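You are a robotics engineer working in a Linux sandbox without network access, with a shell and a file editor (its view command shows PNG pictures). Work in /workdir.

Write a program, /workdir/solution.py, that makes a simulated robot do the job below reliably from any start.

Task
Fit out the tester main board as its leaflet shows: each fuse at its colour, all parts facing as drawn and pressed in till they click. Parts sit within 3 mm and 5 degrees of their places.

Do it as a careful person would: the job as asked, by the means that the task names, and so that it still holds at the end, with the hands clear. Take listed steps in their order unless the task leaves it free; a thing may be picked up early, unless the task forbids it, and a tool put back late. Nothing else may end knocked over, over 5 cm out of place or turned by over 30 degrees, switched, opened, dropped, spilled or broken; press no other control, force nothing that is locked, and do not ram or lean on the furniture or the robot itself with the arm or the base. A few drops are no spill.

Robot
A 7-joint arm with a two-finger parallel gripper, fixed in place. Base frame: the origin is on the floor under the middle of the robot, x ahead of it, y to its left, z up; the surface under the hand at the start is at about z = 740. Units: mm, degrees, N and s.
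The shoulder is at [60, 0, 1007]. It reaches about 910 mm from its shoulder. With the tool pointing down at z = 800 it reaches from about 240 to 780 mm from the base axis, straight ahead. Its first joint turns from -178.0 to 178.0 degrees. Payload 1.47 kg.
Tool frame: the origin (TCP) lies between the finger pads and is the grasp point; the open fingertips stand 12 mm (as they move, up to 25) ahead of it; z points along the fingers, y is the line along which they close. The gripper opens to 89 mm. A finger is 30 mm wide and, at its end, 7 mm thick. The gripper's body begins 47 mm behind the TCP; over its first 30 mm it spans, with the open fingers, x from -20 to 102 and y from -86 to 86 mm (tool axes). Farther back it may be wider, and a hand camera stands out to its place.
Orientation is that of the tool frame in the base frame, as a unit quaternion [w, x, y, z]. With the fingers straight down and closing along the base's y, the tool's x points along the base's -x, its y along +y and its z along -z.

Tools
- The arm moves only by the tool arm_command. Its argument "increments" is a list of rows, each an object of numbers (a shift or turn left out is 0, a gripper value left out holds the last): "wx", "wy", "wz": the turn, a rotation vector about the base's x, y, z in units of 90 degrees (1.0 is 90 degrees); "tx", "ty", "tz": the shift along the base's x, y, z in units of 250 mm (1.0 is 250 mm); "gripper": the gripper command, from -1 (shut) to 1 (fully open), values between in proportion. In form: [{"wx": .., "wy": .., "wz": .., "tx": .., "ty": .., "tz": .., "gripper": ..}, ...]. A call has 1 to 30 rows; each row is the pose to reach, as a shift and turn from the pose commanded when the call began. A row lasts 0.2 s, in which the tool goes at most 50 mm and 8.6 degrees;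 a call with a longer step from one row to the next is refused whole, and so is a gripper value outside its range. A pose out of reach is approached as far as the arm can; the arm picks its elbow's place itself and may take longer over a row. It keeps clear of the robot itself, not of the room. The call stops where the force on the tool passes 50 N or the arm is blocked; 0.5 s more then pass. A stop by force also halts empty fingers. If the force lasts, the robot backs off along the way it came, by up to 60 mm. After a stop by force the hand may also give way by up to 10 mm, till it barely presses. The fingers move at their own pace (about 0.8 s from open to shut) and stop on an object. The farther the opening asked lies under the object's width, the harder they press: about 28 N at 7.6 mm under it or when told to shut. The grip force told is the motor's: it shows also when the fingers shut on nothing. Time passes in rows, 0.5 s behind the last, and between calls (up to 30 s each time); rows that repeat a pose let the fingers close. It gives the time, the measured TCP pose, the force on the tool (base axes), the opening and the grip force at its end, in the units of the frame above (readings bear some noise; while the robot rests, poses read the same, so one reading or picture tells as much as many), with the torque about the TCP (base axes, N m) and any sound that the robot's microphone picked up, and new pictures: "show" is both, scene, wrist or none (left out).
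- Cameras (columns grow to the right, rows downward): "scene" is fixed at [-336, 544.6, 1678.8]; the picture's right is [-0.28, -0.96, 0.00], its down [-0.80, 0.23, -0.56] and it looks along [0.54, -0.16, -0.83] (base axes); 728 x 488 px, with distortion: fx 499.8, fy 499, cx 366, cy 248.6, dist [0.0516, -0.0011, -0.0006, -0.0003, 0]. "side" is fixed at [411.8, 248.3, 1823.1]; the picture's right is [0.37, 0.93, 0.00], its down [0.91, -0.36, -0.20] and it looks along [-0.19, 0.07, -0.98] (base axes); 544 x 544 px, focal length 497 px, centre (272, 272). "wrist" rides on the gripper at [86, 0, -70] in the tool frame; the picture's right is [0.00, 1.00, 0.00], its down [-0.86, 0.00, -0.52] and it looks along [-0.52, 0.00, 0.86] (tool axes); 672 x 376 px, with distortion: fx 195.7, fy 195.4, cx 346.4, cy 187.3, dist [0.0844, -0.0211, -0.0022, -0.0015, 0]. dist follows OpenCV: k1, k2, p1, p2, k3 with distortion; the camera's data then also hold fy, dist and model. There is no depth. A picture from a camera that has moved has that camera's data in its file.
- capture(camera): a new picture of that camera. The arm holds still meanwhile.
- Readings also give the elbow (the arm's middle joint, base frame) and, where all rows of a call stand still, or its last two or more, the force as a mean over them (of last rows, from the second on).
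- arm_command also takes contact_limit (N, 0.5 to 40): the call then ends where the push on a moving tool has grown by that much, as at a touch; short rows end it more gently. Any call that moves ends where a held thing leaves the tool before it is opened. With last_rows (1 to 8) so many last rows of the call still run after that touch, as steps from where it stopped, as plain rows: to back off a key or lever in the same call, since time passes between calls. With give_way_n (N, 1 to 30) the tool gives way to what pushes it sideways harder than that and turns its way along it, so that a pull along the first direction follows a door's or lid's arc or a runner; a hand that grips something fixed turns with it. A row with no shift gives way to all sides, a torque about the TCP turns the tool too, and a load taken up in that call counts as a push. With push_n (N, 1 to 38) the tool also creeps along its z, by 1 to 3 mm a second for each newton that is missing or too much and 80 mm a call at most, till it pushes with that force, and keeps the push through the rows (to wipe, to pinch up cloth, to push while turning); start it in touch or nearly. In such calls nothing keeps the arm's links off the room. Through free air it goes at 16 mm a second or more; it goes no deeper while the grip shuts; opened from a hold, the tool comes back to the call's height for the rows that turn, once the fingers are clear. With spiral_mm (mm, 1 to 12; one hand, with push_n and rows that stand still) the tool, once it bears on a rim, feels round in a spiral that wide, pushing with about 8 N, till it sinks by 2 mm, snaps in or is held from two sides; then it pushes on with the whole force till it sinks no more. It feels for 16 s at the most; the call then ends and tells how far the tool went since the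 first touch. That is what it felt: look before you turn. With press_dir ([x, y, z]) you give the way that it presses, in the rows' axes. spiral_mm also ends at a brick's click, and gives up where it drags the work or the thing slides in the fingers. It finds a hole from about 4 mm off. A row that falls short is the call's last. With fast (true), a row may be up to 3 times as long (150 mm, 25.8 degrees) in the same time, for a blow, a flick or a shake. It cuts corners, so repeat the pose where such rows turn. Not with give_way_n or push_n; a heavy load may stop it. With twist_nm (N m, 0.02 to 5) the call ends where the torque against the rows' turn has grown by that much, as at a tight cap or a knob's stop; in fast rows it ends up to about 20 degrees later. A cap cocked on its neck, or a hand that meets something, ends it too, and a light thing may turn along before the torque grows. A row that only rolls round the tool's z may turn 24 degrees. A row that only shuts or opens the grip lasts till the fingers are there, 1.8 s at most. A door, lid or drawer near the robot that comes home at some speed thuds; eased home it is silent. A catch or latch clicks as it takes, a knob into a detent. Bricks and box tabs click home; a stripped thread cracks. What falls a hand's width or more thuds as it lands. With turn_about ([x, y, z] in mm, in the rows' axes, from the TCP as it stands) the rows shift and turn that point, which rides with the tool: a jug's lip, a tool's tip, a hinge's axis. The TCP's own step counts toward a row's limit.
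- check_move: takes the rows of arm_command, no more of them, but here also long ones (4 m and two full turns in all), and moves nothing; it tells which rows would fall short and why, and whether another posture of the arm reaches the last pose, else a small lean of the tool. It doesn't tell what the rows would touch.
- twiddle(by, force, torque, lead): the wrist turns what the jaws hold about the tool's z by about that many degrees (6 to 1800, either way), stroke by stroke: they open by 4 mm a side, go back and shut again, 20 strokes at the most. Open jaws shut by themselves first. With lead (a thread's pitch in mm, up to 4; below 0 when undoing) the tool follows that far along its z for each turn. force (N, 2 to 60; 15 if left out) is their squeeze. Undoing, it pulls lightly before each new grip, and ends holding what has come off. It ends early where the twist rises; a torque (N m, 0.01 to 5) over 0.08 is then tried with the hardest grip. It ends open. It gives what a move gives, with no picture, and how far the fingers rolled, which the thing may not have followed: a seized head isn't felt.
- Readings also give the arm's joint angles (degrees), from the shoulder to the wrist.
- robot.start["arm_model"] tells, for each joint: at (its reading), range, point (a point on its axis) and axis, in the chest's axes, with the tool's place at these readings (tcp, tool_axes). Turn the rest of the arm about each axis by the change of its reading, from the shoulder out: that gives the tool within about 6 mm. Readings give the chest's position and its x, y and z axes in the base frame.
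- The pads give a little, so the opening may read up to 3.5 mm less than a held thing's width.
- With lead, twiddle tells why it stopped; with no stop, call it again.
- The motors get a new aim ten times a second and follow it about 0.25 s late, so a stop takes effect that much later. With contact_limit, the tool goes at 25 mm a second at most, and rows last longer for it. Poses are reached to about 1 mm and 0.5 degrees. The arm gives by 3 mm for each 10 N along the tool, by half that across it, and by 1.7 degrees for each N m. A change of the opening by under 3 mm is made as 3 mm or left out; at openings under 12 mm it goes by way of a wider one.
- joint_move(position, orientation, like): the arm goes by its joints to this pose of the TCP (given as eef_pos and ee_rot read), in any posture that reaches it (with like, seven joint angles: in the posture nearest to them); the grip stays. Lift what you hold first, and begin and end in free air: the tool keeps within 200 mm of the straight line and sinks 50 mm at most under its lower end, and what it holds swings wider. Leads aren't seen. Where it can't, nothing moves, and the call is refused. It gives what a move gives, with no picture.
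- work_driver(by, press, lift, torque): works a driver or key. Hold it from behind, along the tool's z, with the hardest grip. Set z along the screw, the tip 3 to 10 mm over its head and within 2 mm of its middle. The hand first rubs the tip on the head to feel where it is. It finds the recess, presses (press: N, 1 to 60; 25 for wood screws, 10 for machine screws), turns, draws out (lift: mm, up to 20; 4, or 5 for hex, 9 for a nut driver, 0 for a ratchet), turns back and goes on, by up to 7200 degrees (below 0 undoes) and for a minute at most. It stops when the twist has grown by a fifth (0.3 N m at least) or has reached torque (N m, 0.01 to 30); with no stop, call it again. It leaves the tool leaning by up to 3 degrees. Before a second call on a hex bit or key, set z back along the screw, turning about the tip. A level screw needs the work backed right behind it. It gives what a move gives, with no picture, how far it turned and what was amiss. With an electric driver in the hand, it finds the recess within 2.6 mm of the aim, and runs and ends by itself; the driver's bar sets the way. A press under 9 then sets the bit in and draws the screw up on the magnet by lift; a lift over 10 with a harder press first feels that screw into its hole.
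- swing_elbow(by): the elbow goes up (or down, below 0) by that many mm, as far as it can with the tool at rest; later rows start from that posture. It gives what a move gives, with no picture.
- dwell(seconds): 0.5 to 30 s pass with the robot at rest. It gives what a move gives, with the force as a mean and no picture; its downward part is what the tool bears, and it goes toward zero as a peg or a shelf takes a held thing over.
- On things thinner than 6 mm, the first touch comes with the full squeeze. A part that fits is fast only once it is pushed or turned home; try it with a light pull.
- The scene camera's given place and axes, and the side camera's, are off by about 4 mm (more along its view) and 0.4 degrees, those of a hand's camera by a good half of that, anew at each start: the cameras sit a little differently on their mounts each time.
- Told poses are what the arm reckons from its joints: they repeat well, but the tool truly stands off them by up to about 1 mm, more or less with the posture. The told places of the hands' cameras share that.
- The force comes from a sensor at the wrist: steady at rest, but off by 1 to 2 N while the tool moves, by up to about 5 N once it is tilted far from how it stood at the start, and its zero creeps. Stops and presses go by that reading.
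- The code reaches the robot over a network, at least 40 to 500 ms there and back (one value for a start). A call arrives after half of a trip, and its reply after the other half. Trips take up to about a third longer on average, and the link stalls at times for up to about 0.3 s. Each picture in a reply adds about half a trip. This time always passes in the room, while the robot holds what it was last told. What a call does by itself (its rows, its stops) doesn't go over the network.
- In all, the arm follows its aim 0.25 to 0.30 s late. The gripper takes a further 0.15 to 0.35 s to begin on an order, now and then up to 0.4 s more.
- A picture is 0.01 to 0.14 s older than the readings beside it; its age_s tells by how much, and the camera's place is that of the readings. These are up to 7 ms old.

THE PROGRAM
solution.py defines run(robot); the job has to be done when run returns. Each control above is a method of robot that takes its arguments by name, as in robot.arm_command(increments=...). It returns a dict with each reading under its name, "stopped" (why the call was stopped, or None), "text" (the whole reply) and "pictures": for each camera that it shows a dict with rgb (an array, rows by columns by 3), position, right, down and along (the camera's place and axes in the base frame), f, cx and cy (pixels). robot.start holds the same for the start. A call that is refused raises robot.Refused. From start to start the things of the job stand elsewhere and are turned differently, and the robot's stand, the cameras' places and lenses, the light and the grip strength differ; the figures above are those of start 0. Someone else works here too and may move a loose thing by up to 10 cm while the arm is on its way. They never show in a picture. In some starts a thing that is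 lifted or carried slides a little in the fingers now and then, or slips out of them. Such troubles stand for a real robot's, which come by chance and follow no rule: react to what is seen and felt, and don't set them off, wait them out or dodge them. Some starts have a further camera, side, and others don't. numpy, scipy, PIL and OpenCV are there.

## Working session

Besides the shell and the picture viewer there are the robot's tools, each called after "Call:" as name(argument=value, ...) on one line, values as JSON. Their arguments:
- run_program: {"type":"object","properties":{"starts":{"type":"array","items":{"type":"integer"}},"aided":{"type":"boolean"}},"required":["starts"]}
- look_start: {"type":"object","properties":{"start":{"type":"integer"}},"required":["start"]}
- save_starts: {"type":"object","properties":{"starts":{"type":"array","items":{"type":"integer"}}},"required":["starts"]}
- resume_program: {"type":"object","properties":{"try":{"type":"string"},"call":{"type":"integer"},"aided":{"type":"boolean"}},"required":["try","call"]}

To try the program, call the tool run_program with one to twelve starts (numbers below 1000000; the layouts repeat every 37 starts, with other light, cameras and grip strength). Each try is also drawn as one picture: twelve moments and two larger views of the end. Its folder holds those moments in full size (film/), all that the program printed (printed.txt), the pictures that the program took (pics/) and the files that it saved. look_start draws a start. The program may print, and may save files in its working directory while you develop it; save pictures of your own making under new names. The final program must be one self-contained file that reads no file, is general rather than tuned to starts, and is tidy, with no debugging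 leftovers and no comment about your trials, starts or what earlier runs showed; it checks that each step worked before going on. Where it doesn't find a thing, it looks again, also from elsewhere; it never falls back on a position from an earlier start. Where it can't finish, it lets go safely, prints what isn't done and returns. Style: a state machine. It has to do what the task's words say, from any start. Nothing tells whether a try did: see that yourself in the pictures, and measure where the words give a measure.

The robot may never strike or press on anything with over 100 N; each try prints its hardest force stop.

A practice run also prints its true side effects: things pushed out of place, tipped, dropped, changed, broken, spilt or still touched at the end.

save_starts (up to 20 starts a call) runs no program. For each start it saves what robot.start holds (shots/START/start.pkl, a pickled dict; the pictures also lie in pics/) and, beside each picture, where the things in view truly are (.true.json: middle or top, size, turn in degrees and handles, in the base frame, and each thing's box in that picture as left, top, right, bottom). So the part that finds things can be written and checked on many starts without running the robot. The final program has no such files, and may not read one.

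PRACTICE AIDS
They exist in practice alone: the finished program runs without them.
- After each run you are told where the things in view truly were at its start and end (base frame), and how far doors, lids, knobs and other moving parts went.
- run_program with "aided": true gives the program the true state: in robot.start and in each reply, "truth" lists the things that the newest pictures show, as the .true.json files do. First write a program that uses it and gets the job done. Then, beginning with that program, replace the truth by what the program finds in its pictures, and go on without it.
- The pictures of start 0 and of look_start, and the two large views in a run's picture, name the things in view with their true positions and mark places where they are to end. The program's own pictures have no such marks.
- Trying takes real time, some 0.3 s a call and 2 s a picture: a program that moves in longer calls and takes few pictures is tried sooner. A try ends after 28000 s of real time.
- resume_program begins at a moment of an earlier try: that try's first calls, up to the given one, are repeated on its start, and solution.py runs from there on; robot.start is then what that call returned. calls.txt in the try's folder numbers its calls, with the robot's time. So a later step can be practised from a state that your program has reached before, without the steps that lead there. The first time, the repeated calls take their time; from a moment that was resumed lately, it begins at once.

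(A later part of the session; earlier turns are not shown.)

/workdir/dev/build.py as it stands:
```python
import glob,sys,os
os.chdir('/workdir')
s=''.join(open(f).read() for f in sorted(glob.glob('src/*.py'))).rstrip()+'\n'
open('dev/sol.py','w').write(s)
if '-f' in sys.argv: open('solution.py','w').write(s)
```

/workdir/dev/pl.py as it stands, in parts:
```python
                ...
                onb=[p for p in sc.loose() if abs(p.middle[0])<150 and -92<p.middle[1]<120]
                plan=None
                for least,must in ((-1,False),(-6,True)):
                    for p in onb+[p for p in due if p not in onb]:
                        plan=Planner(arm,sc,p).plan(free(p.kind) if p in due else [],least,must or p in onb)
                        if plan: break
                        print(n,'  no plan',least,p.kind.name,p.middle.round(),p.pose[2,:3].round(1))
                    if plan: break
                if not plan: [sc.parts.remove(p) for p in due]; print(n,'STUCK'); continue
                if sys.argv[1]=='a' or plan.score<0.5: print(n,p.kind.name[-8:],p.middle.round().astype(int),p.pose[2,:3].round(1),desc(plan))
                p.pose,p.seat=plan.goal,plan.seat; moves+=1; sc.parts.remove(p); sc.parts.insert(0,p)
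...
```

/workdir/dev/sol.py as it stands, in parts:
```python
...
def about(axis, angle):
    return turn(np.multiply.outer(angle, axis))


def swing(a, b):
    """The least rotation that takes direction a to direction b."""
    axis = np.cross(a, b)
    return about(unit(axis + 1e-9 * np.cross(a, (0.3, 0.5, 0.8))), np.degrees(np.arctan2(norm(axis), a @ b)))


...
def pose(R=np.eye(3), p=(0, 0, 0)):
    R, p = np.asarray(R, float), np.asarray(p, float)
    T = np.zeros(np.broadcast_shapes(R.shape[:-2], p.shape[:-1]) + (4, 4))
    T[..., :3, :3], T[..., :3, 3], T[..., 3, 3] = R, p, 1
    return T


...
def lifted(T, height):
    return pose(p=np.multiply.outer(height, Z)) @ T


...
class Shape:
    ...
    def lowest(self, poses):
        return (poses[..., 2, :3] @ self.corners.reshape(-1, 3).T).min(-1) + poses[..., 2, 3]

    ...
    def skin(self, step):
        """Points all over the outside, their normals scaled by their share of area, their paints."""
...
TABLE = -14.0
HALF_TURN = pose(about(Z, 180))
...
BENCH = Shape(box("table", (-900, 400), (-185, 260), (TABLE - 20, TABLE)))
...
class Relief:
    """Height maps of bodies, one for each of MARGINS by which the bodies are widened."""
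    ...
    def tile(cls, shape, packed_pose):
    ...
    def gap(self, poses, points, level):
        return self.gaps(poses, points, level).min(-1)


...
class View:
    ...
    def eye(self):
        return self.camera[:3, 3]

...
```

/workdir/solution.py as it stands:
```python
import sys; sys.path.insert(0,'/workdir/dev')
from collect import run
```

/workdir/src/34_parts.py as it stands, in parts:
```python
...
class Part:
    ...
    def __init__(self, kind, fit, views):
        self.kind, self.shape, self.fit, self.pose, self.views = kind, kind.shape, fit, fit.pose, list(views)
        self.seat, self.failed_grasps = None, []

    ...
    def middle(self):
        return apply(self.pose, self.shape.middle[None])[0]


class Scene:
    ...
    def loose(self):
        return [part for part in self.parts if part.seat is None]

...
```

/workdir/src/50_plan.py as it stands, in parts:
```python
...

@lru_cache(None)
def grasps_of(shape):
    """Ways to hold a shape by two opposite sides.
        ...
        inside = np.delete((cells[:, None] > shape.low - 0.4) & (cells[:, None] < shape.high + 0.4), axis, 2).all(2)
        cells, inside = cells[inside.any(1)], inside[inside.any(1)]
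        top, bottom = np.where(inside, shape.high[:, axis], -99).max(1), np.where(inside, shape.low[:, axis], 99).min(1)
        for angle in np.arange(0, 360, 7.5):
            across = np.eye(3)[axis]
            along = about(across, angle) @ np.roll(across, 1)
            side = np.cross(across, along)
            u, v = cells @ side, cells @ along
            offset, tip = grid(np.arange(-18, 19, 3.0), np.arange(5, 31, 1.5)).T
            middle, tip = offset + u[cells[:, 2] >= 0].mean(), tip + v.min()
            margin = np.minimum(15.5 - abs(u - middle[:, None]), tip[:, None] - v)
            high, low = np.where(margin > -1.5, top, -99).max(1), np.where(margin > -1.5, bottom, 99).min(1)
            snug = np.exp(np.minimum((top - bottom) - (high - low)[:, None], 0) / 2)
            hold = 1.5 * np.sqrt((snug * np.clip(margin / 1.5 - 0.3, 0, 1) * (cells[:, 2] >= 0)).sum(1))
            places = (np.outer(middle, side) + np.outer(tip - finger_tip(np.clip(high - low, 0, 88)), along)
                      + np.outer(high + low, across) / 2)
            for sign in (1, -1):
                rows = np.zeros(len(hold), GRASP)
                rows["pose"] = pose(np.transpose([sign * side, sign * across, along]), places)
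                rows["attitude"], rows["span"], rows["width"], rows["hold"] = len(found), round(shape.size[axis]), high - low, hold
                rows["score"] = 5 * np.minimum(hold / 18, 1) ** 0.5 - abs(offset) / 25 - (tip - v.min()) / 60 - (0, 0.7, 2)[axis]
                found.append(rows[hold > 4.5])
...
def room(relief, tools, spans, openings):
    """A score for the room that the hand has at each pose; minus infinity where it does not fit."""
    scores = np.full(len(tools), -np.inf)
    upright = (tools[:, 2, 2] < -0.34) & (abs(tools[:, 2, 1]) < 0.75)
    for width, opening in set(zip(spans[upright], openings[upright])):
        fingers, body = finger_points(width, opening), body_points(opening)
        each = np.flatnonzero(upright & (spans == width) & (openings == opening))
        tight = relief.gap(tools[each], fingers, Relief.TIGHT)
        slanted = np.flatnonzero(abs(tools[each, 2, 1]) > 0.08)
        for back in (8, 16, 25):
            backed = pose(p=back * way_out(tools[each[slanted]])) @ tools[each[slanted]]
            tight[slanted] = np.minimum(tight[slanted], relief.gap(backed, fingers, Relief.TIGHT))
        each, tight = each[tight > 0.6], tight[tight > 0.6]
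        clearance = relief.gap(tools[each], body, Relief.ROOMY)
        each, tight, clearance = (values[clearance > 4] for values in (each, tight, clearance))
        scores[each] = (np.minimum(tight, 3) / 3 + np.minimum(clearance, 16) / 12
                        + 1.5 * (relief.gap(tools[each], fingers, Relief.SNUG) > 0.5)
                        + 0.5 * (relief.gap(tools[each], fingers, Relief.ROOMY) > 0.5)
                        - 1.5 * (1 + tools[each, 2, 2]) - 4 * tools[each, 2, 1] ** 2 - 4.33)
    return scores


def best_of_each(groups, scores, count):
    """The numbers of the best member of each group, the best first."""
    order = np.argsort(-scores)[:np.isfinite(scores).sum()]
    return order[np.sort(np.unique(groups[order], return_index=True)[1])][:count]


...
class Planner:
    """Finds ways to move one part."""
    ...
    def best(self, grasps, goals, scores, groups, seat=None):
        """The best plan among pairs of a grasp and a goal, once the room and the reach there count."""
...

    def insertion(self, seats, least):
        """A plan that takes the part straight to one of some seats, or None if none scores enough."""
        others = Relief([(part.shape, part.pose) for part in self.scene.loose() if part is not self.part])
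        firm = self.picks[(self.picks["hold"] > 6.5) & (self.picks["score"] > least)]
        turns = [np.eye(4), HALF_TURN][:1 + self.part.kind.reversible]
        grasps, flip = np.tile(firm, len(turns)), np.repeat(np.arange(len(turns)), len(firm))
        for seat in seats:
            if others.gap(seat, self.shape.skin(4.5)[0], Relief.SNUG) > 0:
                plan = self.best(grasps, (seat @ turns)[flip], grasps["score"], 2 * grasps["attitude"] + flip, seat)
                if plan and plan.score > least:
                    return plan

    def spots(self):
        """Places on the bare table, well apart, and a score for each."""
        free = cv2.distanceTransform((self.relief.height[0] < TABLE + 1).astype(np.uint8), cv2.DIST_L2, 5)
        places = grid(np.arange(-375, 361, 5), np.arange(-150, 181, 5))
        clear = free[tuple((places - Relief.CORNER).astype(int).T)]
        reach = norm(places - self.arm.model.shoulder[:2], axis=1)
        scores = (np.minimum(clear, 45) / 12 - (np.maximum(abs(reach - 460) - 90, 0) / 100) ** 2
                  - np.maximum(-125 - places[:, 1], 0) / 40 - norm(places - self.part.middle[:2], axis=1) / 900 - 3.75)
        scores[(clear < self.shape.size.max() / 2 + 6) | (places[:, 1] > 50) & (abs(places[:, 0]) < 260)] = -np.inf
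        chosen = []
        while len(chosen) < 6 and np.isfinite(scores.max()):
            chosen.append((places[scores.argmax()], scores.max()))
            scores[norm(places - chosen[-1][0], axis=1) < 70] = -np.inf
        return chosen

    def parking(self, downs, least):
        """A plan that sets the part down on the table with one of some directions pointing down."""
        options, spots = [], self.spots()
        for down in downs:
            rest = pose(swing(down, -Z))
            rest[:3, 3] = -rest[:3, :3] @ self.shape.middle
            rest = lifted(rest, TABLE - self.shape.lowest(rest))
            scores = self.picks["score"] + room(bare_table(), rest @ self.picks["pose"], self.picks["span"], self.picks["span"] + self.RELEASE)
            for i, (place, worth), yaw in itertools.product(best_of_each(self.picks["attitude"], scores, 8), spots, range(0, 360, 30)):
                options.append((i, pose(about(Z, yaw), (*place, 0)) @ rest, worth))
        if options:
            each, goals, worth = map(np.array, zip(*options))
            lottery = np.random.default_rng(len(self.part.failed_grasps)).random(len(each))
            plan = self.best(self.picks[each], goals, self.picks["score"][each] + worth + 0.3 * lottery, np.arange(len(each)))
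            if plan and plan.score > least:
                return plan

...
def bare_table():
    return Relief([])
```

```bash
cd /workdir; python3 - <<'E'
s=open('src/50_plan.py').read()
s=s.replace('np.arange(5, 31, 1.5)).T','np.r_[5:16:0.75, 16:31:1.5]).T')
s=s.replace('each, tight = each[tight > 0.6], tight[tight > 0.6]','each, tight = each[tight > 0], tight[tight > 0]')
s=s.replace('''(np.minimum(tight, 3) / 3 + np.minimum(clearance, 16) / 12
                        + 1.5 * (relief.gap(tools[each], fingers, Relief.SNUG) > 0.5)
                        + 0.5 * (relief.gap(tools[each], fingers, Relief.ROOMY) > 0.5)
                        - 1.5 * (1 + tools[each, 2, 2]) - 4 * tools[each, 2, 1] ** 2 - 4.33)''','''(np.minimum(tight, 2.5) / 6 + np.minimum(clearance, 16) / 12
                        + 1.5 * (relief.gap(tools[each], fingers, Relief.SNUG) > 0)
                        + 0.5 * (relief.gap(tools[each], fingers, Relief.ROOMY) > 0)
                        - 1.5 * (1 + tools[each, 2, 2]) - 4 * tools[each, 2, 1] ** 2 - 3.75)''')
s=s.replace('np.clip(margin / 1.5 - 0.3, 0, 1)','np.clip(margin / 1.5 + 0.2, 0, 1)')
a=s.index('    def insertion('); b=s.index('    def spots(')
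s=s[:a]+'''    def insertions(self, seats):
        """Plans that take the part straight to one of some seats."""
        others = Relief([(part.shape, part.pose) for part in self.scene.loose() if part is not self.part])
        firm = self.picks[(self.picks["hold"] > 5.5) & (self.picks["score"] > self.picks["score"].max() - 6)]
        turns = [np.eye(4), HALF_TURN][:1 + self.part.kind.reversible]
        grasps, flip = np.tile(firm, len(turns)), np.repeat(np.arange(len(turns)), len(firm))
        scores = grasps["score"] + np.minimum(grasps["hold"] - 12, 0) / 4
        for seat in seats:
            if others.gap(seat, self.shape.skin(4.5)[0], Relief.SNUG) > 0:
                yield self.best(grasps, (seat @ turns)[flip], scores, 2 * grasps["attitude"] + flip, seat)

'''+s[b:]
a=s.index('    def parking('); b=s.index('@lru_cache(None)\ndef bare_table')
s=s[:a]+'''    def parking(self, downs, cost):
        """A plan that sets the part down on the table with one of some directions pointing down."""
        options, spots, picks = [], self.spots(), self.picks
        for down in downs:
            rest = pose(swing(down, -Z)) @ pose(p=-self.shape.middle)
            rest = lifted(rest, TABLE - self.shape.lowest(rest))
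            scores = picks["score"] + room(bare_table(), rest @ picks["pose"], picks["span"], picks["span"] + self.RELEASE)
            for i, (place, worth) in itertools.product(best_of_each(picks["attitude"], scores, 8), spots):
                options += [(i, pose(about(Z, yaw), (*place, 0)) @ rest, worth) for yaw in range(0, 360, 30)]
        if options:
            each, goals, worth = map(np.array, zip(*options))
            lottery = 0.6 * np.random.default_rng(self.part.moves).random(len(each))
            return self.best(picks[each], goals, picks["score"][each] + worth + lottery - cost, np.arange(len(each)))

    def turns_left(self, down):
        """How often a part that rests with a direction pointing down has to be set down anew."""
        return 1.0 * (abs(down[..., 1]) < 0.7) if self.part.kind.reversible else np.round(down[..., 2] + 1)

    def plan(self, seats, in_the_way):
        """The best plan, counting each further handling of the part against it; None if there is none."""
        if not len(self.picks):
            return None
        plans, now = [], self.turns_left(-self.part.pose[2, :3])
        for plan in filter(None, self.insertions(seats)):
            plans.append(plan)
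            if plan.score > 2:
                return plan
        rests = self.shape.rests[abs(self.shape.rests).max(1) > 0.97]
        turns = self.turns_left(rests) + 0.25 * (abs(rests[:, 0]) > 0.5)
        for left in np.unique(turns):
            idle = left >= now and not in_the_way
            cost = 1.5 + 2.5 * (left - np.clip(now - 1, 0, left)) + idle * (2 + 2 * self.part.moves)
            if all(plan.score < self.picks["score"].max() - cost for plan in plans):
                plans += filter(None, [self.parking(rests[turns == left], cost)])
        return max(plans, key=lambda plan: plan.score, default=None)


'''+s[b:]
s=s.replace('''        scores = (np.minimum(clear, 45) / 12 - (np.maximum(abs(reach - 460) - 90, 0) / 100) ** 2
                  - np.maximum(-125 - places[:, 1], 0) / 40 - norm(places - self.part.middle[:2], axis=1) / 900 - 3.75)''','''        brink = np.minimum(places[:, 1] - BENCH.bounds[0, 1], BENCH.bounds[1, 0] - places[:, 0])
        scores = (np.minimum(clear - 40, 0) / 12 + np.minimum(brink - 60, 0) / 25
                  - (np.maximum(abs(reach - 470) - 100, 0) / 120) ** 2 - norm(places - self.part.middle[:2], axis=1) / 700)''')
open('src/50_plan.py','w').write(s)
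s=open('src/34_parts.py').read()
s=s.replace('self.seat, self.failed_grasps = None, []','self.seat, self.moves, self.failed_grasps = None, 0, []')
open('src/34_parts.py','w').write(s)
s=open('dev/pl.py').read()
a=s.index('                plan=None\n'); b=s.index('                if not plan: [')
s=s[:a]+'''                plan=None
                for p in onb+[p for p in due if p not in onb]:
                    q=Planner(arm,sc,p).plan(free(p.kind) if p in due else [],p in onb)
                    if q and (not plan or q.score>plan.score): plan=q
                    if plan and plan.score>-1.5: break
                if plan: p=plan.part; p.moves+=1
                if plan and p.moves>5: plan=None
'''+s[b:]
s=s.replace("print(n,'STUCK')","print(n,'STUCK',[(p.kind.name,p.middle.round(),p.pose[2,:3].round(1)) for p in due])").replace("plan.score<0.5","plan.score<float(sys.argv[1])").replace("sys.argv[1]=='a' or ","")
open('dev/pl.py','w').write(s)
E
cd dev; python3 build.py; export OMP_NUM_THREADS=1 OPENBLAS_NUM_THREADS=1; timeout 550 python3 pl.py 9 0 | head -45
```

```text
0 relay [-90 -79  11] [ 0.  1. -0.] x h15 +14 -0>-0 s0.5 park[-107,-125]up[0,1,0]
0 relay [-29  95   9] [ 0.9 -0.  -0.5] y h19 +14 1>-30 s0.6 park[157,-120]up[1,0,0]
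0 d module [337  74   0] [0. 0. 1.] x h15 +14 0>0 s3.2 IN
0 d module [258 151   0] [-0.  0.  1.] x h14 +14 -7>-8 s0.9 park[260,140]up[0,0,1]
0 d module [260 140   0] [0. 0. 1.] x h11 +14 0>0 s3.1 IN
0 d module [344 -31   0] [-0.  0.  1.] x h13 +14 8>8 s3.0 IN
0 d module [  74 -119    0] [-0. -0.  1.] x h15 +14 7>8 s2.7 IN
0 relay [ 170 -120    0] [ 1.  0. -0.] y h18 +14 -38>53 s0.9 park[170,-120]up[0,0,1]
0 relay [ 170 -120    7] [0. 0. 1.] x h18 +14 -8>-8 s4.0 IN
0 relay [-120 -125   -3] [ 0.  1. -0.] x h17 +14 -23>67 s0.9 park[260,140]up[0,0,1]
0 relay [260 140   7] [0. 0. 1.] x h18 +14 0>0 s4.6 IN
0 relay [ -69 -135   -3] [ 0.  1. -0.] x h17 +14 -23>67 s0.8 park[-70,-130]up[0,0,1]
0 relay [ -70 -130    7] [0. 0. 1.] x h18 +14 -8>-8 s4.1 IN
0 relay [-340  -62   -3] [-0.  1. -0.] x h7 +8 -22>-22 s-4.5 park[-361,-76]up[0,1,0]
0 relay [-355  -65   -3] [ 0.  1. -0.] x h13 +14 -23>67 s0.4 park[-355,-65]up[0,0,1]
0 relay [-355  -65    7] [0. 0. 1.] x h18 +14 -8>-8 s4.4 IN
0 red fuse [-287  -15   10] [-0.  0.  1.] x h12 +14 1>0 s3.6 IN
0 low fuse [-165 -171  -10] [-0.  1.  0.] x h9 +14 -5>-4 s0.4 park[-155,-129]up[0,1,0]
0 low fuse [-155 -125  -11] [0.  1.  0.1] x h7 +14 -27>60 s-1.2 IN
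0 een fuse [-234 -181  -10] [-0.  1.  0.] x h9 +14 -5>-4 s0.3 park[-155,-129]up[0,1,0]
0 een fuse [-155 -125  -11] [0.  1.  0.1] x h7 +14 -27>60 s-1.4 IN
0 nge fuse [-336 -123  -10] [ 0. -1.  0.] x h6 +8 3>3 s-2.4 park[-355,-129]up[0,-1,0]
0 nge fuse [-355 -125  -11] [ 0.  -1.   0.1] x h6 +14 -34>53 s-1.6 IN
0 al block [ 338 -148   -7] [0. 1. 0.] x h12 +14 -30>60 s-0.5 park[340,-125]up[0,0,1]
0 al block [ 340 -125    0] [0. 0. 1.] x h16 +14 0>0 s4.3 IN
0 al block [346 153  -7] [ 0.  1. -0.] x h10 +14 53>-37 s0.4 park[270,140]up[0,0,1]
0 al block [270 140   0] [0. 0. 1.] x h16 +14 0>0 s4.2 IN
0 al block [ 115 -169   -7] [ 0.  1. -0.] x h13 +14 -7>-8 s-1.9 park[175,-117]up[0,1,0]
0 al block [ 170 -120   -7] [0. 1. 0.] x h12 +14 -30>60 s-0.2 park[340,130]up[0,0,1]
0 al block [340 130   0] [0. 0. 1.] x h16 +14 0>0 s4.3 IN
0 al block [  -6 -109   -7] [-0.  1. -0.] x h8 +14 7>8 s-3.7 park[-152,-130]up[0,1,0]
0 al block [-155 -125   -7] [0. 1. 0.] x h11 +8 -30>60 s-1.3 park[-155,-125]up[0,0,1]
0 al block [-155 -125    0] [0. 0. 1.] y h18 +14 -8>-8 s3.7 IN
0 ntroller [-348  150   -5] [-0. -0.  1.] x h9 +14 -15>-15 s0.9 IN
0 moves 34 time 30
```

```bash
cd /workdir; ls; wc -l src/*.py dev/*.py
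```

```text
dev
pics
runs
shots
solution.py
src
start0
    78 src/10_math.py
    42 src/15_paint.py
    26 src/16_paint.py
    94 src/20_shape.py
   103 src/22_models.py
    46 src/24_relief.py
   223 src/30_view.py
   117 src/32_bench.py
   177 src/34_parts.py
   233 src/40_arm.py
   195 src/50_plan.py
     5 dev/build.py
    23 dev/cal.py
    25 dev/collect.py
    79 dev/core0.py
    23 dev/crops.py
    13 dev/dbg.py
     8 dev/dbg2.py
    38 dev/det.py
    23 dev/dimfit.py
    25 dev/ev.py
    41 dev/fitboard.py
    44 dev/fitparts.py
    14 dev/foam.py
    25 dev/geo.py
    17 dev/grip.py
    21 dev/grip2.py
     7 dev/items.py
    54 dev/kin.py
    15 dev/leaf.py
    41 dev/learn.py
    39 dev/loc0.py
     8 dev/logsheet.py
    22 dev/mkitems.py
    81 dev/mot.py
    24 dev/orth.py
    41 dev/ph2.py
    31 dev/phys.py
    29 dev/pl.py
  1334 dev/sol.py
    22 dev/t1.py
    17 dev/t2.py
    11 dev/t3.py
    33 dev/t4.py
    18 dev/t5.py
    18 dev/t6.py
    30 dev/tex.py
    13 dev/tex2.py
    18 dev/tru.py
  3664 total
```

```bash
cd /workdir; cat src/00*.py src/10_math.py src/16_paint.py src/20_shape.py
```

```text
"""Fits out the tester main board: load modules, relays, fuses, terminal blocks, controller.

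Lengths are in mm, angles in degrees, poses are 4 x 4 matrices. Once the board is found, all is
reckoned in the bench frame: origin in the middle of the board's top face, x along its rows,
y toward the leaflet, z up. A part's frame has the same axes when the part is seated; its
origin is in the middle of the face that then rests on the socket.
"""
import itertools
from functools import cached_property, lru_cache

import cv2
import numpy as np
from numpy.linalg import inv, norm
from scipy.spatial import ConvexHull
from scipy.spatial.transform import Rotation

X, Y, Z = np.eye(3)


# ---------------------------------------------------------------- geometry

def unit(v):
    return v / (norm(v, axis=-1, keepdims=True) + 1e-12)


def turn(w):
    """Rotation matrices of rotation vectors."""
    w = np.radians(np.asarray(w, float))
    a = norm(w, axis=-1)[..., None, None] + 1e-12
    k = np.cross(np.eye(3), w[..., None, :]) / a
    return np.eye(3) + np.sin(a) * k + (1 - np.cos(a)) * k @ k


def about(axis, angle):
    return turn(np.multiply.outer(angle, axis))


def swing(a, b):
    """The least rotation that takes direction a to direction b."""
    axis = np.cross(a, b)
    return about(unit(axis + 1e-9 * np.cross(a, (0.3, 0.5, 0.8))), np.degrees(np.arctan2(norm(axis), a @ b)))


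def rotvec(R):
    return Rotation.from_matrix(R).as_rotvec(degrees=True)


def angle_between(A, B):
    """Angle between the orientations of poses."""
    trace = (A[..., :3, :3] * B[..., :3, :3]).sum((-1, -2))
    return np.degrees(np.arccos(np.clip((trace - 1) / 2, -1, 1)))


def pose(R=np.eye(3), p=(0, 0, 0)):
    R, p = np.asarray(R, float), np.asarray(p, float)
    T = np.zeros(np.broadcast_shapes(R.shape[:-2], p.shape[:-1]) + (4, 4))
    T[..., :3, :3], T[..., :3, 3], T[..., 3, 3] = R, p, 1
    return T


def apply(T, points):
    return points @ T[..., :3, :3].swapaxes(-1, -2) + T[..., None, :3, 3]


def lifted(T, height):
    return pose(p=np.multiply.outer(height, Z)) @ T


def nudged(T, change, pivot=(0, 0, 0)):
    """Poses shifted by change[:3] and turned by change[3:] about their own point `pivot`."""
    change = np.asarray(change, float)
    R = turn(change[..., 3:]) @ T[..., :3, :3]
    return pose(R, T[..., :3, 3] + change[..., :3] + (T[..., :3, :3] - R) @ pivot)


def grid(*axes):
    return np.stack(np.meshgrid(*axes, indexing="ij"), -1).reshape(-1, len(axes)).astype(float)

PAINT = {name: i for i, name in enumerate(PAINTS)}
GREY, LEVELS = 150, 48


def tones(rgb):
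    r, g, b = np.moveaxis(rgb / 255 + 0.06, -1, 0)
    return np.stack([np.log((r + g + b) / 3), np.log(r / g), np.log(b / g)], -1)


@lru_cache(None)
def colour_table():
    """Log likelihood of every quantised colour under every paint."""
    level = ((np.arange(LEVELS) + 0.5) / LEVELS) ** 1.5 * 300
    tone = tones(grid(level, level, level))[:, None]
    table = []
    for mixture in map(np.array, PAINTS.values()):
        weight, mean, spread = mixture[:, 0], mixture[:, 1:4], mixture[:, 4:]
        bells = np.exp(-0.5 * (((tone - mean) / spread) ** 2).sum(-1)) / spread.prod(1)
        table.append(np.log(bells @ weight + 0.3))
    return np.array(table, np.float32).T.copy()


def colour_numbers(rgb):
    level = np.minimum((np.maximum(rgb, 0) / 300) ** (1 / 1.5) * LEVELS, LEVELS - 1).astype(int)
    return level @ [LEVELS ** 2, LEVELS, 1]


# ---------------------------------------------------------------- shapes

def box(paint, x, y, z, sharp=True):
    """A painted box with the given spans; only a sharp one shows clean edges."""
    return (*sorted(x), *sorted(y), *sorted(z), PAINT[paint], sharp)


def span(middle, size):
    return middle - size / 2, middle + size / 2


def cut(low, high, origin, rays):
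    """Where rays enter boxes (infinite where they miss), and the axis of the face they enter by."""
    near, far, face = np.float32(0), np.float32(np.inf), 0
    for axis in range(3):
        rate = 1 / (rays[..., axis] + 1e-9)
        a, b = (low[..., axis] - origin[..., axis]) * rate, (high[..., axis] - origin[..., axis]) * rate
        enter = np.minimum(a, b)
        face = np.where(enter > near, axis, face)
        near, far = np.maximum(near, enter), np.minimum(far, np.maximum(a, b))
    return np.where(near < far, near, np.inf), face


class Shape:
    """A rigid thing made of boxes."""
    DIRECTIONS = unit(np.random.default_rng(0).normal(size=(300, 3)))

    def __init__(self, *boxes):
        boxes = np.array(boxes, float)
        self.low, self.high = boxes[:, 0:6:2], boxes[:, 1:6:2]
        self.paint, self.sharp = boxes[:, 6].astype(int), boxes[:, 7] > 0
        self.corners = self.low[:, None] + grid(*[(0, 1)] * 3) * (self.high - self.low)[:, None]
        self.bounds = np.array([self.low.min(0), self.high.max(0)])
        self.middle, self.size = self.bounds.mean(0), self.bounds[1] - self.bounds[0]
        self.typical_area = 0.45 * self.size @ np.roll(self.size, 1)
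        self.core = self.middle + grid(*[(-1, 0, 1)] * 3) * np.maximum(self.size / 2 - (4, 4, 10), 0)

    def lowest(self, poses):
        return (poses[..., 2, :3] @ self.corners.reshape(-1, 3).T).min(-1) + poses[..., 2, 3]

    @cached_property
    def rests(self):
        """The directions that point down in the ways that the shape can rest on a level top."""
        centre = np.average((self.low + self.high) / 2, 0, (self.high - self.low).prod(1))
        facets = np.unique(ConvexHull(self.corners.reshape(-1, 3) - centre).equations.round(3), axis=0)
        plumb_lines = unit(facets[:, None, :3] + 0.1 * self.DIRECTIONS)
        through = (plumb_lines @ facets[:, :3].T / -facets[:, 3]).argmax(2)
        return unit(facets[(through == np.arange(len(facets))[:, None]).all(1), :3])

    def cast(self, origin, rays):
        """Range, box and face axis of the first hit of each ray."""
        reach, face = cut(self.low, self.high, origin[..., None, :], rays[:, None])
        each, first = np.arange(len(rays)), reach.argmin(1)
        return reach[each, first], first, face[each, first]

    @lru_cache(None)
    def skin(self, step):
        """Points all over the outside, their normals scaled by their share of area, their paints."""
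        rows = []
        for low, high, paint in zip(self.low, self.high, self.paint):
            count = np.maximum(1, np.round((high - low) / step)).astype(int)
            cell = (high - low) / count
            for axis, side in itertools.product(range(3), (0, 1)):
                ticks = [low[a] + (np.arange(count[a]) + 0.5) * cell[a] for a in range(3)]
                ticks[axis] = [(low, high)[side][axis]]
                normal = np.eye(3)[axis] * (2 * side - 1) * cell.prod() / cell[axis]
                rows += [(*point, *normal, paint) for point in grid(*ticks) if norm(normal) > 0.9]
        rows = np.array(rows)
        probe = (rows[:, :3] + 0.01 * unit(rows[:, 3:6]))[:, None]
        rows = rows[~((probe > self.low) & (probe < self.high)).all(2).any(1)]
        return rows[:, :3], rows[:, 3:6], rows[:, 6].astype(int)

    @lru_cache(None)
    def exposure(self, step):
        """For each of DIRECTIONS, which points of the skin the shape itself leaves uncovered."""
        points, normals, _ = self.skin(step)
        normals = unit(normals)
        return np.array([np.isinf(self.cast(points + 0.01 * normals, direction + normals * np.maximum(
            0, 0.15 - normals @ direction)[:, None])[0]) for direction in self.DIRECTIONS], np.float32)

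    @lru_cache(None)
    def wire(self, step):
        """Points along the edges of all boxes, the edges' directions and the boxes' numbers."""
        rows = []
        for i, (low, high) in enumerate(zip(self.low, self.high)):
            for axis in np.flatnonzero(high - low > 2.5):
                ticks = [(a, b) if b - a > 0.3 else (max(a, b, key=abs),) for a, b in zip(low, high)]
                count = int((high - low)[axis] / step) + 2
                ticks[axis] = np.linspace(low[axis], high[axis], count + 1)[1:-1]
                rows += [(*point, *np.eye(3)[axis], i) for point in grid(*ticks)]
        rows = np.array(rows)
        return rows[:, :3], rows[:, 3:6], rows[:, 6].astype(int)
cat: 'src/00*.py': No such file or directory
```

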